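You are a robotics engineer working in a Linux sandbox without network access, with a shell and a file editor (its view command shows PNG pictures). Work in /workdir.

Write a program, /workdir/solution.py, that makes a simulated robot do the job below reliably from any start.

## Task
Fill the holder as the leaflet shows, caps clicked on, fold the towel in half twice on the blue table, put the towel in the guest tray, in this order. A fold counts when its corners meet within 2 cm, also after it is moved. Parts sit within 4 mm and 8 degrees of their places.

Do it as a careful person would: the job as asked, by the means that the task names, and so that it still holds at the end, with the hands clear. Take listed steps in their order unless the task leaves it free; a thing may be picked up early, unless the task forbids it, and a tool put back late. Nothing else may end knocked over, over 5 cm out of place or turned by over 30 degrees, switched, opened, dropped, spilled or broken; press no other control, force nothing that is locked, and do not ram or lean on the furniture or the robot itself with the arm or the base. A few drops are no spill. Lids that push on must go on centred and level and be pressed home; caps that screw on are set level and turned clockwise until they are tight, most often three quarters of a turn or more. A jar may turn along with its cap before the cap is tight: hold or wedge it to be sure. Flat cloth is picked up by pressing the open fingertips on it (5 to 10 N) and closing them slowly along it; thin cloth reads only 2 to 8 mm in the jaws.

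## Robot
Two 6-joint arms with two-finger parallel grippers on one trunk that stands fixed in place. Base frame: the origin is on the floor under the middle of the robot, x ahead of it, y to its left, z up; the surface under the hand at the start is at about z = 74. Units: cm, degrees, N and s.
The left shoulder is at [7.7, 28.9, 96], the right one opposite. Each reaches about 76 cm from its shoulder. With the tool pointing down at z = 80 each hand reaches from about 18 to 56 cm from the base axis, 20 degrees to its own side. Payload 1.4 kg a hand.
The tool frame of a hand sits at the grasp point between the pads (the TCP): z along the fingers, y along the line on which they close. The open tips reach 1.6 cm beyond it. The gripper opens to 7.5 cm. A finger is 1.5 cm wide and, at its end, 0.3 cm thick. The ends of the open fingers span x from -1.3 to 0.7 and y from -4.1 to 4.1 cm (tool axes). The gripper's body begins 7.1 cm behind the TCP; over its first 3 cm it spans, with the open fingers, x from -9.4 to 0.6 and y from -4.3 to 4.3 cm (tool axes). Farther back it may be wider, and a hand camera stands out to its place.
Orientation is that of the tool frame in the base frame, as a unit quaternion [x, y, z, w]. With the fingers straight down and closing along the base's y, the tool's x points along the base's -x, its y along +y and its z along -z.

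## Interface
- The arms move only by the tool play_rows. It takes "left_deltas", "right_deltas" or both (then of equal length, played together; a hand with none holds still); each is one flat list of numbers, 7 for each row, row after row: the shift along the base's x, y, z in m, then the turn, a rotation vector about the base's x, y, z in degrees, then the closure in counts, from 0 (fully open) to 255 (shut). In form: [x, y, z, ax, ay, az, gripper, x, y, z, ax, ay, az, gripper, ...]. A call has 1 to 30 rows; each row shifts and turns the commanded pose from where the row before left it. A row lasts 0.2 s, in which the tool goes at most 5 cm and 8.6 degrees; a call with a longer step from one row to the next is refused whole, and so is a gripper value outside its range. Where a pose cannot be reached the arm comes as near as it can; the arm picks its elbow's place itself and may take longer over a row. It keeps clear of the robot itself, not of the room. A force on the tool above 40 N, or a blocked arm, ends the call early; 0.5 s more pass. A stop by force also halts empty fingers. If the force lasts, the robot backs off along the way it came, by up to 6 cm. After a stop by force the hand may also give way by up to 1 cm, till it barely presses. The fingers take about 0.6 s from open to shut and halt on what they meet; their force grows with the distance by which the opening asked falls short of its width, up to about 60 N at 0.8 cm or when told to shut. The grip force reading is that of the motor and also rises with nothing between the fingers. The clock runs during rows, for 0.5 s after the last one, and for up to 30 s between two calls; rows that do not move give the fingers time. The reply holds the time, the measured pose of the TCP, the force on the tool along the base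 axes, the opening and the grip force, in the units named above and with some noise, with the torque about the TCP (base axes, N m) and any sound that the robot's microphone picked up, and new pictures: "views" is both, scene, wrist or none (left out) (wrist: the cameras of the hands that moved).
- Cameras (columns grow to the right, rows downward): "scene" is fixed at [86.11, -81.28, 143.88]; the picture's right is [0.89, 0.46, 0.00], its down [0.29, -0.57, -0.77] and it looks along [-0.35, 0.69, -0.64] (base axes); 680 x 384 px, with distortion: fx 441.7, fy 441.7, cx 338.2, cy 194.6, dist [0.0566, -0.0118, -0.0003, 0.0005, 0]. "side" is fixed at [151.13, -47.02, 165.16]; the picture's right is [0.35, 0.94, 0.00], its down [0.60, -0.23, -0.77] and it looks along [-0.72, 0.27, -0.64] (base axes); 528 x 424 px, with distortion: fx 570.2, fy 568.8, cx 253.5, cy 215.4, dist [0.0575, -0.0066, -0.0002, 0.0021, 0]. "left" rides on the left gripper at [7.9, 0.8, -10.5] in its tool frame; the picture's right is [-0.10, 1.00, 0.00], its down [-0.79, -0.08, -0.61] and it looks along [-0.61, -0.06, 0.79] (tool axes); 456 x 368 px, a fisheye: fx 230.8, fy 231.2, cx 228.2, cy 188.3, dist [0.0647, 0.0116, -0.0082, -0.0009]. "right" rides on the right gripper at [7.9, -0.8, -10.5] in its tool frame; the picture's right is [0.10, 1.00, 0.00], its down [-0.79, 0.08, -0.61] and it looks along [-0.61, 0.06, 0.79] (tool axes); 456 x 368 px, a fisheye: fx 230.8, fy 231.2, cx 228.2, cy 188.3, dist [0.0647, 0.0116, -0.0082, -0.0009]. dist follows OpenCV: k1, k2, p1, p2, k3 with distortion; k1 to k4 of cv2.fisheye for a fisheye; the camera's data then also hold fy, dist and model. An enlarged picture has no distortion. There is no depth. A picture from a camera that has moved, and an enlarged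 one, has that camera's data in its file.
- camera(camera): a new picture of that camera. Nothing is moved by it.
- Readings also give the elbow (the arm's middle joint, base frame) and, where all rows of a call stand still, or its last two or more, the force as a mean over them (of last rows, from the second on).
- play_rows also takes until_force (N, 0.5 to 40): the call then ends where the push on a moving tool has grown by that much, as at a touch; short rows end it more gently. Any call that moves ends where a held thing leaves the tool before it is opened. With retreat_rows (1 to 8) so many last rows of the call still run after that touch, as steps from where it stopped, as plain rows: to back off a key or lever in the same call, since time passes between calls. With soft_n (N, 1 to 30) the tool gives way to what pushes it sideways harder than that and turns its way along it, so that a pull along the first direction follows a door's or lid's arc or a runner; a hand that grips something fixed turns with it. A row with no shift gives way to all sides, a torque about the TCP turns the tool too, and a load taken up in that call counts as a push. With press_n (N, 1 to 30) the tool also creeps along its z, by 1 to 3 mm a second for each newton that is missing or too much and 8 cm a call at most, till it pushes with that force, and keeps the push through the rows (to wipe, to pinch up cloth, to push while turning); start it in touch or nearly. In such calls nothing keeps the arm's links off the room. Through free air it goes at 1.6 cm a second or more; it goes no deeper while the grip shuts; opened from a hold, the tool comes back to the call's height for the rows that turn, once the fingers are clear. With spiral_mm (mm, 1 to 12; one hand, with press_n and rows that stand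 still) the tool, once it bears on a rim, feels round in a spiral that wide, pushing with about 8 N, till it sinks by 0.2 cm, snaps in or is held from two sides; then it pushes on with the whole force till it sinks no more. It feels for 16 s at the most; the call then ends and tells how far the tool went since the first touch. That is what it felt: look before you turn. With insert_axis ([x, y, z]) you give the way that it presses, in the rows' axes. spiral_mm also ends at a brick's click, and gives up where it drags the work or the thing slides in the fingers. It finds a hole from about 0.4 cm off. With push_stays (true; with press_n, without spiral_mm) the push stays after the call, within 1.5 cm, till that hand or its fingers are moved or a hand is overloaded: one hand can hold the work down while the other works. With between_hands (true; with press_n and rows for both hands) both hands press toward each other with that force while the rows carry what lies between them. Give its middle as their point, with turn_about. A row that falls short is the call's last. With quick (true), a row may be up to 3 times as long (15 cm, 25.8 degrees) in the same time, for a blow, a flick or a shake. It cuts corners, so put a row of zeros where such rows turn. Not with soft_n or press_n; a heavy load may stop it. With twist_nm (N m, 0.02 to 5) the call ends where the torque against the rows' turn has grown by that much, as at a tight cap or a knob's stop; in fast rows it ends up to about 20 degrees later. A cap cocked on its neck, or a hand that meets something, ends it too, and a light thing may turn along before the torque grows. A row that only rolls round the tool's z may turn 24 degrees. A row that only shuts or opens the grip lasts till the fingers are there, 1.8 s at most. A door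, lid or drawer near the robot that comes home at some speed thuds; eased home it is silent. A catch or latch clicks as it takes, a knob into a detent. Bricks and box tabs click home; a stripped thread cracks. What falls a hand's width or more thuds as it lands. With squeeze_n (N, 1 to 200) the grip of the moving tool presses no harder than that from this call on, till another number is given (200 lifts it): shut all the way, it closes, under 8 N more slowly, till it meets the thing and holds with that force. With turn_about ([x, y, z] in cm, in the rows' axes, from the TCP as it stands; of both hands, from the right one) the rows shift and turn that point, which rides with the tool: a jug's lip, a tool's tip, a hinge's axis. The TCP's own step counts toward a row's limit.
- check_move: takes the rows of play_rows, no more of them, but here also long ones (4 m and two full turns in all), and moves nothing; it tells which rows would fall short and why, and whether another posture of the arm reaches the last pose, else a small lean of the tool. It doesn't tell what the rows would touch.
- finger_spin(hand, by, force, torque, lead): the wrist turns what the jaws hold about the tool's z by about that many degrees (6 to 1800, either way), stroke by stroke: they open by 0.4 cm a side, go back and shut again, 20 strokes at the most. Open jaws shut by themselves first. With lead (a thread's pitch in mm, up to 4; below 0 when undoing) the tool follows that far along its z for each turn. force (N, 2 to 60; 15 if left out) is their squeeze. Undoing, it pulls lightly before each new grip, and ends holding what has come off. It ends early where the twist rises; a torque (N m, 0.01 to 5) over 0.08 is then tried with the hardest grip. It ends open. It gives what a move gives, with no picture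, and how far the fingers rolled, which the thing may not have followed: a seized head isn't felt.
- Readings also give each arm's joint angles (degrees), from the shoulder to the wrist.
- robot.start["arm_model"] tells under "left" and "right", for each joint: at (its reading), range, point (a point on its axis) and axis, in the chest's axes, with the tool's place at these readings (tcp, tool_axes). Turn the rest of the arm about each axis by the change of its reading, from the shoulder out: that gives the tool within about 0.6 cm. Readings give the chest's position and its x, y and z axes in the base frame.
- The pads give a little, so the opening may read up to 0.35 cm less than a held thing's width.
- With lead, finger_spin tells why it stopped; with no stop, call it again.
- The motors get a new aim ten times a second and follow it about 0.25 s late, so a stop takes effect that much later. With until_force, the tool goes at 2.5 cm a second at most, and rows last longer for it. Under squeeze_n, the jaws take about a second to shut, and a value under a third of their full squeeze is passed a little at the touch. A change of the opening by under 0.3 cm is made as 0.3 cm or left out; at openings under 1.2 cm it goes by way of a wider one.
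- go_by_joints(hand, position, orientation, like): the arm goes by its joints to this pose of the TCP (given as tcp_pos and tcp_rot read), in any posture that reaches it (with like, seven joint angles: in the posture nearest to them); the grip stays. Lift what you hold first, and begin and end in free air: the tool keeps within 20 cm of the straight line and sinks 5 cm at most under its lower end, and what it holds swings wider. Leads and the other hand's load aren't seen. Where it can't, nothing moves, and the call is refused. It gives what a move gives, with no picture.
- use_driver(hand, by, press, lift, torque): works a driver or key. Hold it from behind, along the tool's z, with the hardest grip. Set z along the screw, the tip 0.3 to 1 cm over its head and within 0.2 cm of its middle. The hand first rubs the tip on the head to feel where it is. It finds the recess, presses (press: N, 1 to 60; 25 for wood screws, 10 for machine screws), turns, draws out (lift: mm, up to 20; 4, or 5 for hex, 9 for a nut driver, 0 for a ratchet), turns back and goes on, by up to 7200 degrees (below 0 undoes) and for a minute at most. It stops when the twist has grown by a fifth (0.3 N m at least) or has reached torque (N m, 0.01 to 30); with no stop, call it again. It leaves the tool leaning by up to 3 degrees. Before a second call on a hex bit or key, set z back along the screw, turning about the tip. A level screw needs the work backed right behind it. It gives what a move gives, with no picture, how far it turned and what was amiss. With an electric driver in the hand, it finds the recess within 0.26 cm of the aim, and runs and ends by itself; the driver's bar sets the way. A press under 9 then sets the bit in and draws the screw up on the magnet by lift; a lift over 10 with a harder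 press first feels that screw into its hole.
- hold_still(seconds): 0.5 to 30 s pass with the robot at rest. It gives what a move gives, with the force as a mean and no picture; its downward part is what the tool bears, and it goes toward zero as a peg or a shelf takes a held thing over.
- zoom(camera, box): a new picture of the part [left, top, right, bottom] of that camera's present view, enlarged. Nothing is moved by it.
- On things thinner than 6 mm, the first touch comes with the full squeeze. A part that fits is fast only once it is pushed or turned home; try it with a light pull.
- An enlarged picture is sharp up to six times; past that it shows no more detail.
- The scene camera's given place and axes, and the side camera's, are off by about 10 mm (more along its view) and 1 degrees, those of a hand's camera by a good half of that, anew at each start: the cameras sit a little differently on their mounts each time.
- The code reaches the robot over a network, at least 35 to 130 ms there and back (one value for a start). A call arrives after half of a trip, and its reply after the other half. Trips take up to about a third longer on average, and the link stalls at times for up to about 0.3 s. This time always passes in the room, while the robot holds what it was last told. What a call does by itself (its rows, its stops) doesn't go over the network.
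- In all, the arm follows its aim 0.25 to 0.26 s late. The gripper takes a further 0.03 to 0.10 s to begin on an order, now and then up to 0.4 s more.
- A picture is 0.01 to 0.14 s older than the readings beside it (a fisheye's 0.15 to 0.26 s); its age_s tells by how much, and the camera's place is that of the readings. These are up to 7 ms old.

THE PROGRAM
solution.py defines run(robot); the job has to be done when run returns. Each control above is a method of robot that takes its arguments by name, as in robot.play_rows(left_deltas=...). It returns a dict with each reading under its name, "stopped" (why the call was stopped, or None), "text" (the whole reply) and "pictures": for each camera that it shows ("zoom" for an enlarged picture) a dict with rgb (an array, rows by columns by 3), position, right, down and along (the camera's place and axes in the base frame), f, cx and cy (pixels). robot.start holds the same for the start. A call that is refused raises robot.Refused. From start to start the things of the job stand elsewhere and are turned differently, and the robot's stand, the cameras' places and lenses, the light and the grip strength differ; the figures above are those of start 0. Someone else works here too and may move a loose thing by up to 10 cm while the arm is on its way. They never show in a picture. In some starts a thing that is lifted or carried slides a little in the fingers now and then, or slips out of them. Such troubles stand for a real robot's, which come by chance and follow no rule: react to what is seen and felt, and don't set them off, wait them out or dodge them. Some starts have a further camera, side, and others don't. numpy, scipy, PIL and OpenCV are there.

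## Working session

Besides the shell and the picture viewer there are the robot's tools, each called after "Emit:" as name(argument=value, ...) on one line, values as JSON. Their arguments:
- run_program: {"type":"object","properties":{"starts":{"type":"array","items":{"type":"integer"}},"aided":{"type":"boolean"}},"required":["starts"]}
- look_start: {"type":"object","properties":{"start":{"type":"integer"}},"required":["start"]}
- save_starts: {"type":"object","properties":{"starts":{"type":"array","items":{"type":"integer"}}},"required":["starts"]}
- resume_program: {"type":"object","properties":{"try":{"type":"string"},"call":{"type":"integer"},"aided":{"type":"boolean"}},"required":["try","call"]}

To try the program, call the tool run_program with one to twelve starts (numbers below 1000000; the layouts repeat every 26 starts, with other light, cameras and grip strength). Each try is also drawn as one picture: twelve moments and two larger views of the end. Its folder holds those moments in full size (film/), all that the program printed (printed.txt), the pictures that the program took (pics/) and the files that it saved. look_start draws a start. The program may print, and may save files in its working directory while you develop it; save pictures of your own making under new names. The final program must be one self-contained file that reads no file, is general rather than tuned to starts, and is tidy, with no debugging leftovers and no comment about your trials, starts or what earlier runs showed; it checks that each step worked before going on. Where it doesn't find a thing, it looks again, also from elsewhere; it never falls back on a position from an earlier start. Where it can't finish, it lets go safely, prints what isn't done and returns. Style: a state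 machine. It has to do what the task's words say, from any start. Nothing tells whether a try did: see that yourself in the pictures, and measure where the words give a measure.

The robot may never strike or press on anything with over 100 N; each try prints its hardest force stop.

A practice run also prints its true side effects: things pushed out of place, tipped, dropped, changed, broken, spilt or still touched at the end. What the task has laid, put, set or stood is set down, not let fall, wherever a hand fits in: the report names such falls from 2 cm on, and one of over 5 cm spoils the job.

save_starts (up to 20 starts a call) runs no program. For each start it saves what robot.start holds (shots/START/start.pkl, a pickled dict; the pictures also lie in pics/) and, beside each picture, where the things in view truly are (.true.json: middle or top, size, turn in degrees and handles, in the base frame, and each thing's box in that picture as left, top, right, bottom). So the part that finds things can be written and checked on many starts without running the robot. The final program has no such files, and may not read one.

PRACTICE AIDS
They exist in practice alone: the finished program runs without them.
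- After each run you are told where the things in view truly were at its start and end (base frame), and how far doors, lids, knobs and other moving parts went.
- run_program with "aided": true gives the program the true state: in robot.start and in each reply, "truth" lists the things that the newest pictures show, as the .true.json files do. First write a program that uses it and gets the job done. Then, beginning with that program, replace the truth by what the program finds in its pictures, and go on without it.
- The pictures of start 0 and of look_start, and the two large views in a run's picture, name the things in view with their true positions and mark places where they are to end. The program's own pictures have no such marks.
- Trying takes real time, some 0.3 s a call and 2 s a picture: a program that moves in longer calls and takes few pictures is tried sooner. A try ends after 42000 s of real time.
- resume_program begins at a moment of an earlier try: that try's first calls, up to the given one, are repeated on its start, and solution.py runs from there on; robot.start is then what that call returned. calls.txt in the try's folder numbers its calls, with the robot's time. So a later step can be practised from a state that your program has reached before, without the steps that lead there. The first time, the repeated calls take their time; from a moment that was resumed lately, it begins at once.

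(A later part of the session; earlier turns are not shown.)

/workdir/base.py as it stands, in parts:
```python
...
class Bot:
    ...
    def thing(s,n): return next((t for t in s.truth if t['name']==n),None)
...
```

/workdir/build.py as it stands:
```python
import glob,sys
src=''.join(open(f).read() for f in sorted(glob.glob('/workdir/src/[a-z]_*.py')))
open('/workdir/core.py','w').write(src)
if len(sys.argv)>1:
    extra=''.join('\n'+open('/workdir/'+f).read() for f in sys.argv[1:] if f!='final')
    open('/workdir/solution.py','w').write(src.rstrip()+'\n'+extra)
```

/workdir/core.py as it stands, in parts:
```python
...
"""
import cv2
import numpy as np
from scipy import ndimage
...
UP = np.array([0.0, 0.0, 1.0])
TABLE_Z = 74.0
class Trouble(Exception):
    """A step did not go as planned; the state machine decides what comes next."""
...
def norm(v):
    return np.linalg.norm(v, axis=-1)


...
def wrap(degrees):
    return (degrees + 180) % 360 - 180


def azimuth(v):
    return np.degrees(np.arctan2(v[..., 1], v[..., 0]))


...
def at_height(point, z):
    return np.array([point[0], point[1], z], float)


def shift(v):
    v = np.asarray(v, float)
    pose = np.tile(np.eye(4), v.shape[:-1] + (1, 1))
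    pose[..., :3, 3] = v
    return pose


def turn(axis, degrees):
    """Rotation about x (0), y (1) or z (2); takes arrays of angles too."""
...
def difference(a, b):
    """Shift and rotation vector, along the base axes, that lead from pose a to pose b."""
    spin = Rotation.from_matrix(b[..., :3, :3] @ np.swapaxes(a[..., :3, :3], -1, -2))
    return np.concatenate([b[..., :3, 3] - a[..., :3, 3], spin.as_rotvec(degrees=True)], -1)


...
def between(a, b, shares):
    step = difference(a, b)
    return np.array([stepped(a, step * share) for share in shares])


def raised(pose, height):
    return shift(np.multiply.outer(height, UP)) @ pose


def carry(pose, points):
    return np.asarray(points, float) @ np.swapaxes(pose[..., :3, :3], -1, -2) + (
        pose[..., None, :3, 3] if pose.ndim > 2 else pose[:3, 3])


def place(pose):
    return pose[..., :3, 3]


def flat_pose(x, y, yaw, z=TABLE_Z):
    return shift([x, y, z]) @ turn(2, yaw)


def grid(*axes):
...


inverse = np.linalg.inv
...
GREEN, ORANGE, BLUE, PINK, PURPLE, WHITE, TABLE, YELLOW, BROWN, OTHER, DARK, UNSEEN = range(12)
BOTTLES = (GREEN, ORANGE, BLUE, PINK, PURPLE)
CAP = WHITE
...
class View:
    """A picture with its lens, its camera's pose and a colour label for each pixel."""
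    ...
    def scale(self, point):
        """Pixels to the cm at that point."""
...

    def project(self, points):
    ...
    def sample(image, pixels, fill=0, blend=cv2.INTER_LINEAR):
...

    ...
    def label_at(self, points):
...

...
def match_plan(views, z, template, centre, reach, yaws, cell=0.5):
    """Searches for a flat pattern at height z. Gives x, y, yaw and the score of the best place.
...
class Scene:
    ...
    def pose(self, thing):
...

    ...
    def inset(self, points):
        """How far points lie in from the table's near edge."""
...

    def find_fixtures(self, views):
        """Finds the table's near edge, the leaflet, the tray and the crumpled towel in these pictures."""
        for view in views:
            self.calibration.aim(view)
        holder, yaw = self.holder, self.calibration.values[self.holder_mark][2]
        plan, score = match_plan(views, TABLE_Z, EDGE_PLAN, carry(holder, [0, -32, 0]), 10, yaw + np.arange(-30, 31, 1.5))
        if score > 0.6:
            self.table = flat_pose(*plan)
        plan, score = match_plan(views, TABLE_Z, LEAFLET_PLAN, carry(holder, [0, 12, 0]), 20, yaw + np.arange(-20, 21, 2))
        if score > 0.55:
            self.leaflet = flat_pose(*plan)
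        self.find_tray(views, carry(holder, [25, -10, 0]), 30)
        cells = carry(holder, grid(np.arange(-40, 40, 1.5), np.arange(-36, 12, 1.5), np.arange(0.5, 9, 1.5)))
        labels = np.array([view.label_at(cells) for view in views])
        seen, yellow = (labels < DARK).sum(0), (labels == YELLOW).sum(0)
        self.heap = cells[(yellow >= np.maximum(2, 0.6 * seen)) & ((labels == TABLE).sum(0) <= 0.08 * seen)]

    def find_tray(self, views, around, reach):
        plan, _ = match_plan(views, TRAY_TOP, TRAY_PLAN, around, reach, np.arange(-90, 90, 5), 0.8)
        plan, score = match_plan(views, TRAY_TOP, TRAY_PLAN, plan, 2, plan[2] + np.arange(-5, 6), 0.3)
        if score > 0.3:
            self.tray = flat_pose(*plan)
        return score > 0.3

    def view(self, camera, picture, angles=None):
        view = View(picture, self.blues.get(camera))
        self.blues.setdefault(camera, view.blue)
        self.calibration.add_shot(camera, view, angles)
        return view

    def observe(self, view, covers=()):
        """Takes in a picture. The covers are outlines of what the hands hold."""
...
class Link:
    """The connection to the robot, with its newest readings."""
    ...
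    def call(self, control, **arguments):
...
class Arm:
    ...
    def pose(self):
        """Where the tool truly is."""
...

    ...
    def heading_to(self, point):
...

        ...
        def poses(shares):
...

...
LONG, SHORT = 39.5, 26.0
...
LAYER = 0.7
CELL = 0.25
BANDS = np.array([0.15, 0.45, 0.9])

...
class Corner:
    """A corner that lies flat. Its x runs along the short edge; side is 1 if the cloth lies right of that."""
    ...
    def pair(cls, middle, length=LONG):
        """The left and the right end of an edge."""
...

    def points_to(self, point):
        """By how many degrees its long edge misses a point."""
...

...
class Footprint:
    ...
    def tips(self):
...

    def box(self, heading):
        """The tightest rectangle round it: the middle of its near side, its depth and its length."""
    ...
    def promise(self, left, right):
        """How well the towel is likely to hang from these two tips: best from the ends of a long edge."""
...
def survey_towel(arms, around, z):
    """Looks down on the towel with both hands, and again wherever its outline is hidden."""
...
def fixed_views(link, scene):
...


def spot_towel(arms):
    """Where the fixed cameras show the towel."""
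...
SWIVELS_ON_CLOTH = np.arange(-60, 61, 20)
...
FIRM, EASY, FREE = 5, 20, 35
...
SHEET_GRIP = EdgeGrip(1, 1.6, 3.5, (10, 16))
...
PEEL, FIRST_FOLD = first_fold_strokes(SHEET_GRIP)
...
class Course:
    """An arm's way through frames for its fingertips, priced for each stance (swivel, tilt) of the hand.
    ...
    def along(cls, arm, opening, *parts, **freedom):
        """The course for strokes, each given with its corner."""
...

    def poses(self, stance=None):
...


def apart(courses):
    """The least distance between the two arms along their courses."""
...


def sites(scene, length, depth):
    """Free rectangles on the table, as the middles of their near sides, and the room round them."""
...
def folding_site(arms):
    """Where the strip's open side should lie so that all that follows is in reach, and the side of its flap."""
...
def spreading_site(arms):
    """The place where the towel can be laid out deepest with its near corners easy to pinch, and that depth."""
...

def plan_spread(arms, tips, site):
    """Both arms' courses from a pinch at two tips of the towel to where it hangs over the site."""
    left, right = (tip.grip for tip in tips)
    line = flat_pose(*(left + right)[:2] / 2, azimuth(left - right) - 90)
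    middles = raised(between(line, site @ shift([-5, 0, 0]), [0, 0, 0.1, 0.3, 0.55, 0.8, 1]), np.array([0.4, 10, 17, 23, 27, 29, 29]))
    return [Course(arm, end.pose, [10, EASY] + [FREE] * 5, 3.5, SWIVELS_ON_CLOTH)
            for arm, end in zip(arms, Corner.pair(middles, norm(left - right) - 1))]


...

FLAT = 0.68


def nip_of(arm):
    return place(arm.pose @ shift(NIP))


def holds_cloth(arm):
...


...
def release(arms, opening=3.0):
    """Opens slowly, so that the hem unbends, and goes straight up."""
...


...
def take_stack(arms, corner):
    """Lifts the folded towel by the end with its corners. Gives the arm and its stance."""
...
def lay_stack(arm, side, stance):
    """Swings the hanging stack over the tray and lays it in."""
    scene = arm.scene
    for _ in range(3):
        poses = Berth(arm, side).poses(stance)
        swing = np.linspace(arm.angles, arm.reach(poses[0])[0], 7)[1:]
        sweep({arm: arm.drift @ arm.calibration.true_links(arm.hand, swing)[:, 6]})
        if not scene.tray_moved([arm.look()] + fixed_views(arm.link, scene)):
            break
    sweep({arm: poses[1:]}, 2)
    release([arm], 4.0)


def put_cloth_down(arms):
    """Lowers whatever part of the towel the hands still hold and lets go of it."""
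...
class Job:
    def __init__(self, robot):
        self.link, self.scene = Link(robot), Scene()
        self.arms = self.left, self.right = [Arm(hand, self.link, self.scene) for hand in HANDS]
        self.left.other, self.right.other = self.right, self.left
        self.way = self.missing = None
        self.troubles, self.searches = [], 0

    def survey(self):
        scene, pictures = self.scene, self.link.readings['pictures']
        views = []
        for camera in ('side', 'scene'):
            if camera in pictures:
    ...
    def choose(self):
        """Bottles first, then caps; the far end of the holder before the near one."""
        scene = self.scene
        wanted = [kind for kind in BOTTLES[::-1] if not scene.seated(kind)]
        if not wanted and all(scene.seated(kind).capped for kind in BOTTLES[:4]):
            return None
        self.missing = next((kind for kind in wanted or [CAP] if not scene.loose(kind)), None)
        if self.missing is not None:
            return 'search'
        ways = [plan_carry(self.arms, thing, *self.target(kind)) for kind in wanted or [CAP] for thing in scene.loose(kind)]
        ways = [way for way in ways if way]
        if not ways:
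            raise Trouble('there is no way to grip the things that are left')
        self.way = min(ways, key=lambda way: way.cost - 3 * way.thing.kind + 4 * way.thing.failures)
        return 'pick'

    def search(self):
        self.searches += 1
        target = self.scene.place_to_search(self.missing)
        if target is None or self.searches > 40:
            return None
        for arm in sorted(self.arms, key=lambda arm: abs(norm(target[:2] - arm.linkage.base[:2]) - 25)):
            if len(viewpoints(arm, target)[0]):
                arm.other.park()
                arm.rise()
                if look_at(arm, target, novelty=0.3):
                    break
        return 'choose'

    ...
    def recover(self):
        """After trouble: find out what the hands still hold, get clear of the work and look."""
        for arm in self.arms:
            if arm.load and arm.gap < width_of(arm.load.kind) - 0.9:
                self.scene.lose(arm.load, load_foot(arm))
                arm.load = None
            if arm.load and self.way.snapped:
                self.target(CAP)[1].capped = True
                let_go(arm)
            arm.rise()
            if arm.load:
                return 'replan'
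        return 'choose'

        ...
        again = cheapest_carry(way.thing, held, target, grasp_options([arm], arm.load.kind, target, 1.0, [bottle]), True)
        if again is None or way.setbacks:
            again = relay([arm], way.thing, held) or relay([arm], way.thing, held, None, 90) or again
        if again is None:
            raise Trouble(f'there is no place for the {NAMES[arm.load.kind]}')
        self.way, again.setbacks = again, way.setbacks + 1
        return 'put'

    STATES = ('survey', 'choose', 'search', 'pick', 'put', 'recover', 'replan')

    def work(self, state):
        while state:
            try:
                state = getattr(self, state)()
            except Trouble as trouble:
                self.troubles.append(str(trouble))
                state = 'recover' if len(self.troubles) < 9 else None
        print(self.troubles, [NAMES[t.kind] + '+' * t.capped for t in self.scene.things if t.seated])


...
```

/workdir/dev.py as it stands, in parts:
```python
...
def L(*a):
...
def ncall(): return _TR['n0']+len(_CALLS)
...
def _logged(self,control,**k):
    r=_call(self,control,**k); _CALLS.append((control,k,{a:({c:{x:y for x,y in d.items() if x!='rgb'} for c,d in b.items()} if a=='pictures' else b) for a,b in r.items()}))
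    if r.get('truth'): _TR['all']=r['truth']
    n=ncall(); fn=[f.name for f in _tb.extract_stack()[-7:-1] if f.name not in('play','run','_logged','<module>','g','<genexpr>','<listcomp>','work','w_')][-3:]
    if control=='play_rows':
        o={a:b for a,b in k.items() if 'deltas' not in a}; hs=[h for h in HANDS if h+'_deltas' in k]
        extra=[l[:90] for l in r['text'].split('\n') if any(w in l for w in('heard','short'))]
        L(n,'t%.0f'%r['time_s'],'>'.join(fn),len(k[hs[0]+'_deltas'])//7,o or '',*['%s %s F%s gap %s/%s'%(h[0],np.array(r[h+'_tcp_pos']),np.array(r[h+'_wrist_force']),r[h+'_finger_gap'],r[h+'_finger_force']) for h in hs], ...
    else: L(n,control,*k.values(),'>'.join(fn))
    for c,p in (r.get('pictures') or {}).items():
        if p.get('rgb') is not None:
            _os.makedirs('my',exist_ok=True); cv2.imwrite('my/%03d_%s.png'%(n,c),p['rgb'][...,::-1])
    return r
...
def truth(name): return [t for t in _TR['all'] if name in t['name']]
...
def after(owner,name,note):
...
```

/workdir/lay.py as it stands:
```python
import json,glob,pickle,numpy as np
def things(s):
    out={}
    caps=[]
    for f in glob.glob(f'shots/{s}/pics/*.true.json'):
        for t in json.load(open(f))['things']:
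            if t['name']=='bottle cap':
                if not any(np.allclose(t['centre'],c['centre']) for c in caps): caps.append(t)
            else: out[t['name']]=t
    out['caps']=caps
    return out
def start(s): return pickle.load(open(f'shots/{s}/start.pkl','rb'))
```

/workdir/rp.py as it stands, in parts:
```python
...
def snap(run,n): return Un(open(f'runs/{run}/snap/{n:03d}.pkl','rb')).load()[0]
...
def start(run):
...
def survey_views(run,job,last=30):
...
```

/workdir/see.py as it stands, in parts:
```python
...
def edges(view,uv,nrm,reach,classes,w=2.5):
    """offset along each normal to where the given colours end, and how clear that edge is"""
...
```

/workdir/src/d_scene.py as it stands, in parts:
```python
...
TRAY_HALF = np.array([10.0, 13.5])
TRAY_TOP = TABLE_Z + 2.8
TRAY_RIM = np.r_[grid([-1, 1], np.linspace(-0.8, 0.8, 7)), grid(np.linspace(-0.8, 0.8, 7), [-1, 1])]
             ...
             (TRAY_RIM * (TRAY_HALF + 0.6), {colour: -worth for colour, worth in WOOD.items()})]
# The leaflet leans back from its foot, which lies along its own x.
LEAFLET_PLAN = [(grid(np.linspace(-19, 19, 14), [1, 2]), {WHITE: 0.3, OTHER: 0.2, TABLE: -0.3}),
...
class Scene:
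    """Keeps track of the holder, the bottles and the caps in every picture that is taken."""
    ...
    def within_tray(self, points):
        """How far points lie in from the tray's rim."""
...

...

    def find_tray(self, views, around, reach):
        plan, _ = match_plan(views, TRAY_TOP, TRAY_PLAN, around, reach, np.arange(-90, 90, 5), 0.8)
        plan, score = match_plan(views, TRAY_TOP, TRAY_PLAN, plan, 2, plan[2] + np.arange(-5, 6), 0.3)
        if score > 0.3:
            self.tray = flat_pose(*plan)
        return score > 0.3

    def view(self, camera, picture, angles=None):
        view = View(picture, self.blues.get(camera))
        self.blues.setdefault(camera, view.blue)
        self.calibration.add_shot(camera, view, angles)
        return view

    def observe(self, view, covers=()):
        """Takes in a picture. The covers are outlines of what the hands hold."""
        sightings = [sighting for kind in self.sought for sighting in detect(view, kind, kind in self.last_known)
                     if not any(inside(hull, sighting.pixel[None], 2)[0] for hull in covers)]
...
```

View /workdir/v/a.png

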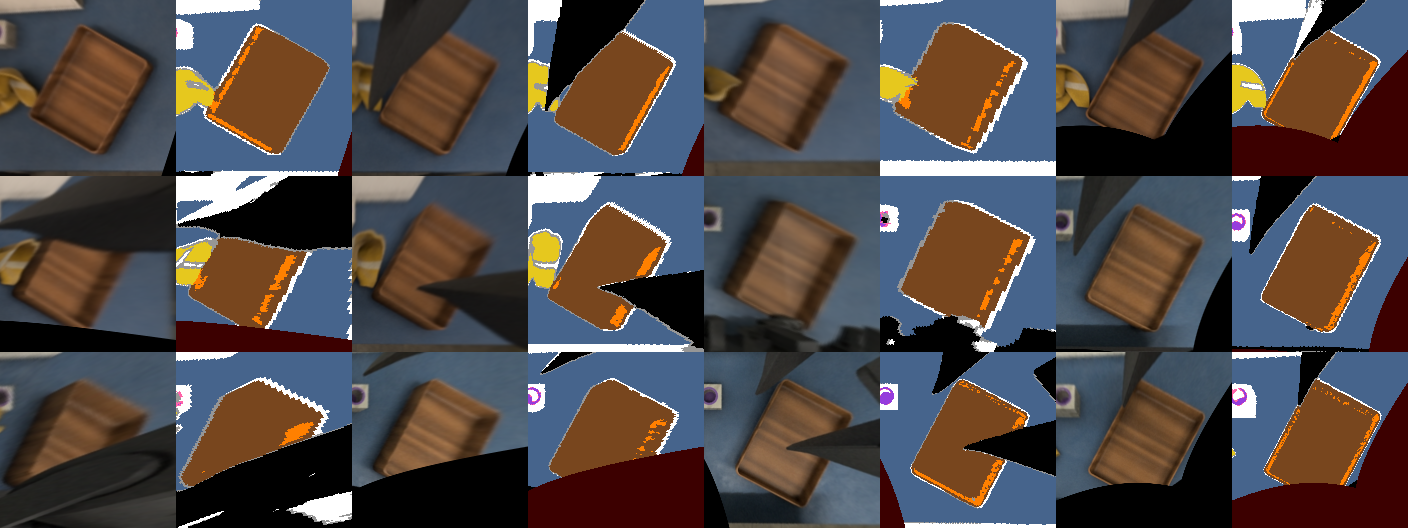

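```bash
cd /workdir && python - <<'EOF'
p='/workdir/src/d_scene.py'; s=open(p).read()
a=s.index("TRAY_TOP ="); b=s.index("# The leaflet leans")
s=s[:a]+'''TRAY_Z = TABLE_Z + 1.6
TRAY_RIM = np.r_[grid([-1, 1], np.linspace(-0.8, 0.8, 7)), grid(np.linspace(-0.8, 0.8, 7), [-1, 1])]
TRAY_PLAN = [(np.concatenate([TRAY_RIM * (TRAY_HALF - inward) for inward in (0.2, 0.9, 2)]),
              {BROWN: 0.5, ORANGE: 0.5, TABLE: -0.5}),
             (np.concatenate([TRAY_RIM * (TRAY_HALF + outward) for outward in (0.6, 1.3, 2, 2.8)]),
              {BROWN: -0.3, ORANGE: -0.3, TABLE: 0.4, YELLOW: 0.2})]
'''+s[b:]
a=s.index("    def find_tray"); b=s.index("    def view(self")
s=s[:a]+'''    def find_tray(self, views, around, reach):
        plan, _ = match_plan(views, TRAY_Z, TRAY_PLAN, around, reach, np.arange(-90, 90, 5), 0.8)
        plan, score = match_plan(views, TRAY_Z, TRAY_PLAN, plan, 2, plan[2] + np.arange(-5, 6), 0.3)
        if score > 0.45:
            self.tray = flat_pose(*plan)
        return score

    def tray_moved(self, views):
        """Looks for the tray anew; a small difference is put down to the pictures."""
        known = self.tray
        self.find_tray(views, place(known), 14)
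        if abs(self.within_tray(carry(known, np.c_[TRAY_RIM * (TRAY_HALF - 0.6), 0 * TRAY_RIM[:, 0]]))).max() < 2:
            self.tray = known
        return self.tray is not known

'''+s[b:]
open(p,'w').write(s)
EOF
cat > p10.py <<'EOF'
from rp import *
def err(sc,s,q):
    t=lay.things(s%26)['tray']; T=sc.tray; sc.tray=None
    return '%.2f '%q+('None' if T is None else '%.1f %d'%(norm((place(T)-t['top'])[:2]),wrap(2*(azimuth(T[:3,0])-t['yaw']))/2))
for d in sorted(glob.glob('runs/023_*')):
    run=d[5:]; s=int(run.split('start')[1]); f=sorted(glob.glob(d+'/snap/*.pkl')); job=snap(run,int(f[-1][-7:-4])); sc=job.scene; V=survey_views(run,job,int(f[1][-7:-4])); a=carry(sc.holder,[25,-10,0])
    print(run,err(sc,s,sc.find_tray(V,a,30)),'| scene',err(sc,s,sc.find_tray([v for v in V if v.camera=='scene'],a,30)),'| side',err(sc,s,sc.find_tray([v for v in V if v.camera=='side'] or V[:1],a,30)))
for s in range(26):
    sc=Scene(); V={c:View(p) for c,p in lay.start(s)['pictures'].items()}; print(s,err(sc,s,sc.find_tray([V['scene']],np.array(lay.things(s)['tray']['top'])+5,30)),end=' | ')
EOF
python build.py; python p10.py
```

```text
Traceback (most recent call last):
  File "/workdir/p10.py", line 6, in <module>
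    run=d[5:]; s=int(run.split('start')[1]); f=sorted(glob.glob(d+'/snap/*.pkl')); job=snap(run,int(f[-1][-7:-4])); sc=job.scene; V=survey_views(run,job,int(f[1][-7:-4])); a=carry(sc.holder,[25,-10,0])
                                                                                                                                                             ~^^^
IndexError: list index out of range
```

```bash
cd /workdir && sed -i 's/int(f\[1\]\[-7:-4\])/26/' p10.py && python p10.py
```

```text
023_start0 0.55 0.7 -1 | scene 0.80 0.2 -1 | side 0.79 0.5 -1
023_start11 0.55 0.1 1 | scene 0.85 0.4 1 | side 0.79 0.6 1
023_start16 0.55 0.4 0 | scene 0.73 1.0 -1 | side 0.71 1.0 0
023_start18 0.60 0.9 1 | scene 0.38 None | side 0.68 1.3 0
023_start24 0.54 0.8 1 | scene 0.60 0.3 -1 | side 0.39 None
023_start25 0.57 0.7 -1 | scene 0.69 1.9 -1 | side 0.62 1.1 -1
023_start29 0.56 0.3 1 | scene 0.76 0.5 0 | side 0.67 1.2 3
023_start38 0.48 0.7 3 | scene 0.61 1.1 0 | side 0.65 1.1 0
023_start4 0.64 0.8 -1 | scene 0.83 0.7 -1 | side 0.76 0.5 0
023_start45 0.58 0.9 0 | scene 0.45 4.0 -88 | side 0.61 1.2 2
023_start7 0.62 0.6 1 | scene 0.83 1.1 1 | side 0.75 0.7 0
023_start8 0.54 0.2 0 | scene 0.57 0.9 0 | side 0.51 0.8 1
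0 0.72 3.0 -1 | 1 0.78 1.2 -1 | 2 0.70 1.6 -1 | 3 0.43 None | 4 0.80 1.9 -1 | 5 0.43 None | 6 0.77 3.4 0 | 7 0.80 2.1 -2 | 8 0.57 1.6 2 | 9 0.42 None | 10 0.61 1.2 -1 | 11 0.86 1.0 1 | 12 0.48 1.9 -4 | 13 0.81 0.6 1 | 14 0.83 1.5 2 | 15 0.77 0.4 1 | 16 0.72 0.3 -1 | 17 0.76 2.2 1 | 18 0.39 None | 19 0.61 3.3 2 | 20 0.73 1.4 2 | 21 0.77 2.2 -2 | 22 0.46 2.9 1 | 23 0.57 1.8 1 | 24 0.60 1.4 0 | 25 0.73 1.0 -2 | 
```

```bash
cd /workdir && python - <<'EOF'
p='/workdir/src/d_scene.py'; s=open(p).read()
a=s.index("        if score > 0.45:\n            self.tray"); b=s.index("    def view(self")
s=s[:a]+'''        if score > 0.3:
            self.tray = flat_pose(*plan)
        return score > 0.3

    def tray_moved(self, views):
        """Where bare table shows in the tray's place, the tray is looked for anew."""
        rim = carry(self.tray, np.c_[TRAY_RIM * (TRAY_HALF - 1.8), np.full(len(TRAY_RIM), TRAY_Z - TABLE_Z)])
        moved = max(np.sum(view.label_at(rim) == TABLE) for view in views) > 3
        return moved and self.find_tray(views, place(self.tray), 14)

'''+s[b:]
s=s.replace('''        self.find_tray(views, carry(holder, [25, -10, 0]), 30)
        cells = carry(holder, grid(np.arange(-40, 40, 1.5),''','''        self.find_tray(views, carry(holder, [25, -10, 0]), 30)
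        self.find_heap(views)

    def find_heap(self, views):
        cells = carry(self.holder, grid(np.arange(-55, 40, 1.5),''')
open(p,'w').write(s)

p='/workdir/src/h_strokes.py'; s=open(p).read()
a=s.index("def plan_spread")
s=s[:a]+'''def feasible(courses):
    return all(np.isfinite(course.cost) for course in courses) and apart(courses) > 2


def plan_fold(arms, tips, site):
    """Both arms' courses for the first fold and the corners they start from, if a long edge lies flat."""
    corners = sorted((tip.corner for tip in tips if tip.corner.score > FLAT), key=lambda corner: -corner.score)
    for left, right in permutations(corners, 2):
        facing = max(left.points_to(right.point), right.points_to(left.point)) < 30
        if left.side > right.side and facing and LONG - 8 < norm(left.point - right.point) < LONG + 1.5:
            courses = [Course.along(arm, SHEET_GRIP.opening, (corner, PEEL), (end, FIRST_FOLD))
                       for arm, corner, end in zip(arms, (left, right), Corner.pair(site))]
            if feasible(courses):
                return courses, (left, right)
    return None


def plan_spread(arms, tips, site):
    """Both arms' courses from a pinch at two tips of the towel to where it hangs over the site."""
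    left, right = sorted((tip.grip for tip in tips), key=lambda point: -point @ site[:3, 1])
    line = flat_pose(*(left + right)[:2] / 2, azimuth(left - right) - 90)
    middles = between(line, site @ shift([-5, 0, 0]), [0, 0, 0.1, 0.3, 0.55, 0.8, 1])
    ends = Corner.pair(raised(middles, np.array([0.4, 10, 17, 23, 27, 29, 29])), norm(left - right))
    courses = [Course(arm, end.pose, [10, EASY] + [FREE] * 5, 3.5, SWIVELS_ON_CLOTH) for arm, end in zip(arms, ends)]
    return courses if feasible(courses) else None


def shaking_course(arm, point, start, end):
    """From a pinch up to where the towel hangs free, and down a slope that lays it out."""
    shares = np.array([(0, 0, 0.01), (0, 0, 0.22), (0.1, 0.1, 0.45), (0.3, 0.3, 0.68), (0.65, 0.65, 0.88), (1, 1, 1)])
    points = np.r_[point + (start - point) * shares, np.linspace(start, end, 7)[1:]]
    return Course(arm, shift(points) @ turn(2, arm.heading_to(points)), [10, EASY] + [60] * 10, 3.5, SWIVELS_ON_CLOTH)


def plan_shake(arms, tips, lanes):
    """The easiest course that hangs the towel from one of its tips, the first if it can be, and lays it in a lane."""
    for tip in tips:
        for height in (48, 43, 38):
            course = min((shaking_course(arm, tip.grip, start + height * UP, end + 1.5 * UP)
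                          for arm in arms for lane in lanes for start, end in (lane, lane[::-1])), key=lambda course: course.cost)
            if course.cost < 8:
                return course
    raise Trouble('no tip of the towel is within reach')
'''
open(p,'w').write(s)
p='/workdir/src/i_folding.py'; s=open(p).read(); s=s.replace("FLAT = 0.68\n\n\n",""); open(p,'w').write(s)
p='/workdir/src/g_towel.py'; s=open(p).read(); s=s.replace("BANDS = np","# The least score of a corner that lies flat.\nFLAT = 0.68\nBANDS = np"); open(p,'w').write(s)
p='/workdir/src/a_geometry.py'; s=open(p).read(); s=s.replace('"""\nimport cv2','"""\nfrom itertools import combinations, permutations\n\nimport cv2'); open(p,'w').write(s)

p='/workdir/src/j_job.py'; s=open(p).read()
s=s.replace('''        self.troubles, self.searches = [], 0
''','''        self.troubles, self.searches = [], 0
        self.towel = self.tips = self.ends = self.open_side = None
        self.spread_site = self.fold_site = None
        self.folds, self.unfoldings, self.shifted = 0, [], False
        self.chance = np.random.default_rng(0)
''')
s=s.replace('''for kind in BOTTLES[:4]):
            return None''','''for kind in BOTTLES[:4]):
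            return 'inspect\'''')
s=s.replace('''        if target is None or self.searches > 40:
            return None
''','''        if (target is None or self.searches > 10) and self.missing == CAP and not self.shifted:
            return 'shift_towel'
        if target is None or self.searches > 50:
            return None
''')
s=s.replace('''        for arm in self.arms:
            if arm.load and arm.gap <''','''        holding = [arm for arm in self.arms if holds_cloth(arm)]
        if holding:
            put_cloth_down(holding)
        for arm in self.arms:
            if arm.load and arm.gap <''')
s=s.replace('''                return 'replan'
        return 'choose\'''','''                return 'replan'
        return 'choose' if self.scene.sought else 'view_towel\'''')
a=s.index("    STATES =")
s=s[:a]+'''    def look_at_towel(self):
        scene = self.scene
        around = self.towel.middle if self.towel else scene.heap.mean(0) if len(scene.heap) else spot_towel(self.arms)
        around = at_height(around if self.laid_at is None else self.laid_at, TABLE_Z)
        self.laid_at = None
        self.towel = survey_towel(self.arms, around, TABLE_Z + LAYER * 2 ** self.folds / 2)
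        return self.towel

    def best_tips(self):
        """The towel's tips, those first that are most like corners; chance keeps a vain try from repeating."""
        return sorted(self.tips, key=lambda tip: self.chance.normal(0, 0.1) - tip.likeness - norm(tip.point - self.towel.middle) / 25)

    def shift_towel(self):
        """A cap that is nowhere to be seen may lie under the towel."""
        scene, towel = self.scene, self.look_at_towel()
        self.tips = towel.tips()
        lanes = carry(sites(scene, 28, 16)[0], [(8, 9, 0), (8, -9, 0)])
        lanes = lanes[np.argsort(abs(norm(lanes.mean(1) - towel.middle) - 30) + abs(scene.inset(lanes) - 19).max(1))[:3]]
        shake_out(plan_shake(self.arms, self.best_tips(), lanes), towel)
        self.shifted, self.laid_at = True, lanes[0].mean(0)
        scene.find_heap(self.look_at_towel().views + fixed_views(self.link, scene))
        scene.search_anew(CAP, towel.middle)
        return 'choose'

    def inspect(self):
        """Looks whether the holder is filled as it should be; from then on only the towel and the tray matter."""
        scene = self.scene
        scene.things, scene.sought = [thing for thing in scene.things if thing.seated], ()
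        self.troubles.clear()
        return 'view_towel'

    def view_towel(self):
        """Judges from the towel's outline how far the folding has got."""
        towel = self.look_at_towel()
        if self.scene.tray_moved(towel.views) or self.fold_site is None:
            self.spread_site, self.fold_site = spreading_site(self.arms), folding_site(self.arms)
        if self.folds:
            near_side, depth, length = towel.box(self.open_side)
            self.ends = Corner.pair(near_side, length)[::self.fold_site[1]]
            neat = abs(depth - SHORT / 2 - 0.7) < 1.5 and towel.area > 0.85 * depth * length
            if neat and self.folds == 2 and abs(length - LONG / 2 - 0.7) < 1.8:
                return None if self.scene.within_tray(towel.points).min() > -1 else 'stow'
            if neat and abs(length - LONG - 0.5) < 1.8:
                self.folds = 1
                return 'fold_across'
        self.folds, self.tips = 0, towel.tips()
        return 'fold_lengthwise' if len(self.unfoldings) < 16 else None

    def shake_out(self):
        site, depth = self.spread_site
        self.unfoldings.append('shake')
        shake_out(plan_shake(self.arms, self.best_tips(), [carry(site, [(depth / 2, 24, 0), (depth / 2, -24, 0)])]), self.towel)
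        self.laid_at = carry(site, [depth / 2, 0, 0])
        return 'view_towel'

    def spread_out(self):
        site, depth = self.spread_site
        pairs = [(self.towel.promise(*pair) + self.chance.normal(0, 0.05), pair) for pair in combinations(self.tips, 2)
                 if norm(pair[0].point - pair[1].point) > SHORT + 3]
        plans = (plan_spread(self.arms, pair, site) for promise, pair in sorted(pairs, reverse=True) if promise > 0.5)
        courses = next(filter(None, plans), None) if 'shake' in self.unfoldings[-4:] else None
        if courses is None:
            return 'shake_out'
        self.unfoldings.append('spread')
        spread_out(courses, self.towel, site, depth)
        self.laid_at = carry(site, [depth / 2, 0, 0])
        return 'view_towel'

    def fold_lengthwise(self):
        site = self.fold_site[0]
        plan = plan_fold(self.arms, self.tips, site) if self.unfoldings[-2:] != ['fold'] * 2 else None
        if plan is None:
            return 'spread_out'
        self.unfoldings.append('fold')
        edge = fold_lengthwise(*plan, site)
        self.folds, self.open_side, self.laid_at = 1, azimuth(edge[:3, 0]), carry(edge, [SHORT / 4, 0, 0])
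        return 'view_towel'

    def fold_across(self):
        fold_across(self.arms, *self.ends)
        self.folds, self.laid_at = 2, carry(self.ends[1].pose, [SHORT / 4, -self.ends[1].side * LONG / 4, 0])
        return 'view_towel'

    def stow(self):
        corner = self.ends[1]
        arm, stance = take_stack(self.arms, corner)
        self.open_side = lay_stack(arm, corner.side, stance)
        self.laid_at = place(self.scene.tray)
        return 'view_towel'

    STATES = ('survey', 'choose', 'search', 'pick', 'put', 'recover', 'replan', 'shift_towel', 'inspect', 'view_towel',
              'shake_out', 'spread_out', 'fold_lengthwise', 'fold_across', 'stow')

'''+s[s.index("    def work("):]
s=s.replace("self.ends = self.open_side = None","self.ends = self.open_side = self.laid_at = None")
open(p,'w').write(s)
p='/workdir/src/i_folding.py'; s=open(p).read()
s=s.replace('''    release([arm], 4.0)
''','''    release([arm], 4.0)
    return azimuth(poses[-1][:3, 1]) - 90
''').replace("over the tray and lays it in.","over the tray and lays it in. Gives the heading of its short edges.")
open(p,'w').write(s)
EOF
cat >> dev.py <<'EOF'
# towel logging
def TC(): return np.array(_TR.get('towel',{'own_corners':np.zeros((4,3))})['own_corners'])
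_logged0=Link.call
def _logged2(self,control,**k):
    r=_logged0(self,control,**k)
    if truth('towel'): _TR['towel']=truth('towel')[0]
    return r
Link.call=_logged2
def tell(tag):
    c=TC(); D=lambda i,j:round(norm((c[i]-c[j])[:2]),1); L('  ##',tag,c.tolist(),'open',_TR.get('towel',{}).get('lies_open'),'d03,12',D(0,3),D(1,2),'01,23',D(0,1),D(2,3),'02,13',D(0,2),D(1,3))
def which(p):
    d=norm((TC()-p)[:,:2]); return 'c%d:%.1f'%(d.argmin(),d.min())
def local(corner): 
    c=carry(inverse(corner.pose),TC())*(1,corner.side,1); return {i:x.round(1).tolist() for i,x in enumerate(c) if norm(x[:2])<5}
def draw_towel(job):
    f=job.towel; c=f.middle; k=.16; ax=np.arange(-28,28,k); P=grid(ax+c[0],ax+c[1],[f.cells[0,0,2]]).reshape(len(ax),len(ax),3)[::-1,::-1]
    W=np.array([(v.label_at(P)<DARK)*norm(P-v.eye)**-12*1e20+1e-9 for v in f.views]); I=np.array([v.sample(v.image,v.project(P)) for v in f.views])
    im=((I*W[...,None]).sum(0)/W.sum(0)[...,None]).astype(np.uint8).copy(); px=lambda p:(int((28-p[1]+c[1])/k),int((28-p[0]+c[0])/k))
    for p in f.cells[f.mask&~ndimage.binary_erosion(f.mask)][::2]: cv2.circle(im,px(p),0,(0,255,0))
    for j,p in enumerate(TC()): cv2.circle(im,px(p),3,(255,0,0),-1); cv2.putText(im,str(j),px(p+[.6,-.6,0]),0,.5,(255,0,0),1)
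    for t in job.tips if not job.folds else (): cv2.circle(im,px(t.grip),2,(255,255,255),-1); cv2.putText(im,'%d'%(100*t.corner.score),px(t.grip),0,.45,(0,0,0),2); cv2.line(im,px(t.corner.point),px(carry(t.corner.pose,[0,-4*t.corner.side,0])),(0,255,255))
    cv2.putText(im,'%s:%d %s'%(_os.getcwd().split('start')[-1],ncall(),job.unfoldings[-1:]),(3,16),0,.55,(255,255,0),2); cv2.imwrite('t%03d.png'%ncall(),im[...,::-1])
_note0=_note
def _note(job,name,r):
    _note0(job,name,r)
    if name=='view_towel':
        f=job.towel; tell('view area %.0f views %d -> %s'%(f.area,len(f.views),r)); draw_towel(job)
        if job.open_side is not None: L('  ## box',np.round(f.box(job.open_side)[1:],1),'tray',round(job.scene.within_tray(f.points).min(),1))
        if not job.folds: L('  ## tips',[(which(t.point),round(t.corner.score,2),round(float(t.fill),2)) for t in job.tips])
after(None,'pinch',lambda r,arm,*a:('##',arm.hand,which(nip_of(arm)),'gap',arm.gap))
after(None,'stretch',lambda r,arms:('##',round(r,1),'z',TC()[:,2]))
after(None,'look_at_corner',lambda r,arm,g,c,p:('##',arm.hand,'score %.2f'%r.score,'moved',difference(c.pose,r.pose)[[0,1,5]].round(1),local(r)))
after(None,'grip_edge',lambda r,arm,g,*a:('##',arm.hand,'gap',arm.gap,'nip',(carry(inverse(r.pose),nip_of(arm))*(1,r.side,1)).round(1),'tilt',round(np.degrees(np.arcsin(arm.pose[:3,2]@r.pose[:3,0]))),local(r)))
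after(None,'release',lambda r,arms,*a:(tell('released') or '',))
_fitted=Corner.fitted
def _fit2(self,views,layers=1,reach=2.5,swing=12):
    r=_fitted(self,views,layers,reach,swing)
    if 'fold_lengthwise' in [f.name for f in _tb.extract_stack()[-3:]]: L('      lower ## score %.2f'%r.score,'moved',difference(self.pose,r.pose)[[0,1,5]].round(1),local(r))
    return r
Corner.fitted=_fit2
_sweep=sweep
def sweep(paths,speed=3.0):
    _sweep(paths,speed)
    if _os.path.exists('/workdir/FILM'):
        arm=next(iter(paths)); cam='side' if 'side' in arm.scene.blues else 'scene'; p=_TR.get('pic') or arm.link.call('camera',camera=cam)['pictures'][cam]; _TR['pic']=p
        v=View(p); c=np.array(_TR['towel']['centre']); px=v.project(c); s=30*v.scale(c); box=np.clip(np.r_[px-s,px+s],0,np.r_[v.size,v.size])
        cv2.imwrite('o%03d.png'%ncall(),arm.link.call('zoom',camera=cam,box=[int(b) for b in box])['pictures']['zoom']['rgb'][...,::-1])
def _slim(v): return {k:(x.astype(np.uint8) if k=='image' else x) for k,x in vars(v).items()}
View.__getstate__=_slim
EOF
sed -i "s/'play','run','_logged',/'play','run','_logged','_logged2',/; s/_tb.extract_stack()\[-7:-1\]/_tb.extract_stack()[-9:-1]/" dev.py
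python build.py dev.py; ls runs/023_start{29,0,16,25}/snap; touch FILM; echo 023_start29/snap/243.pkl > resume.txt; python -c "import ast;ast.parse(open('solution.py').read())"; python -m pyflakes core.py 2>&1 | head
```

```text
runs/023_start0/snap:
227.pkl

runs/023_start16/snap:
241.pkl

runs/023_start25/snap:
251.pkl

runs/023_start29/snap:
243.pkl
python3.13: No module named pyflakes
```

```bash
cd /workdir && ls && wc -l src/*.py && cat resume.txt
```

```text
FILM
__pycache__
base.py
build.py
cal1.py
cal2.py
cal_obs.pkl
colstat.py
core.py
dev.py
e1.py
ed.py
f1.py
f2.py
go1
hdr.py
lay.py
lg
map.py
mj.py
mjall
mock.py
mont.py
old_g_towel.py
p1.py
p10.py
p2.py
p3.py
p4.py
p5.py
p6.py
p7.py
p8.py
p9.py
pics
q1.py
q2.py
q3.py
resume.txt
rp.py
runs
s1.py
s10.py
s11.py
s12.py
s13.py
s14.py
s15.py
s16.py
s17.py
s18.py
s19.py
s2.py
s20.py
s21.py
s22.py
s23.py
s24.py
s3.py
s4.py
s5.py
s6.py
s7.py
s8.py
s9.py
see.py
sh1
shots
solution.py
src
src_016
start0
t1.py
t2.py
tb.py
tb2.py
tb3.py
tw.py
v
variants.txt
vw.py
x1.py
x_fold1.py
x_transfer.py
xh.py
   198 src/a_geometry.py
   418 src/b_vision.py
   171 src/c_calibration.py
   451 src/d_scene.py
   299 src/e_arm.py
   315 src/f_holder.py
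   172 src/g_towel.py
   230 src/h_strokes.py
   201 src/i_folding.py
   224 src/j_job.py
  2679 total
023_start29/snap/243.pkl
```

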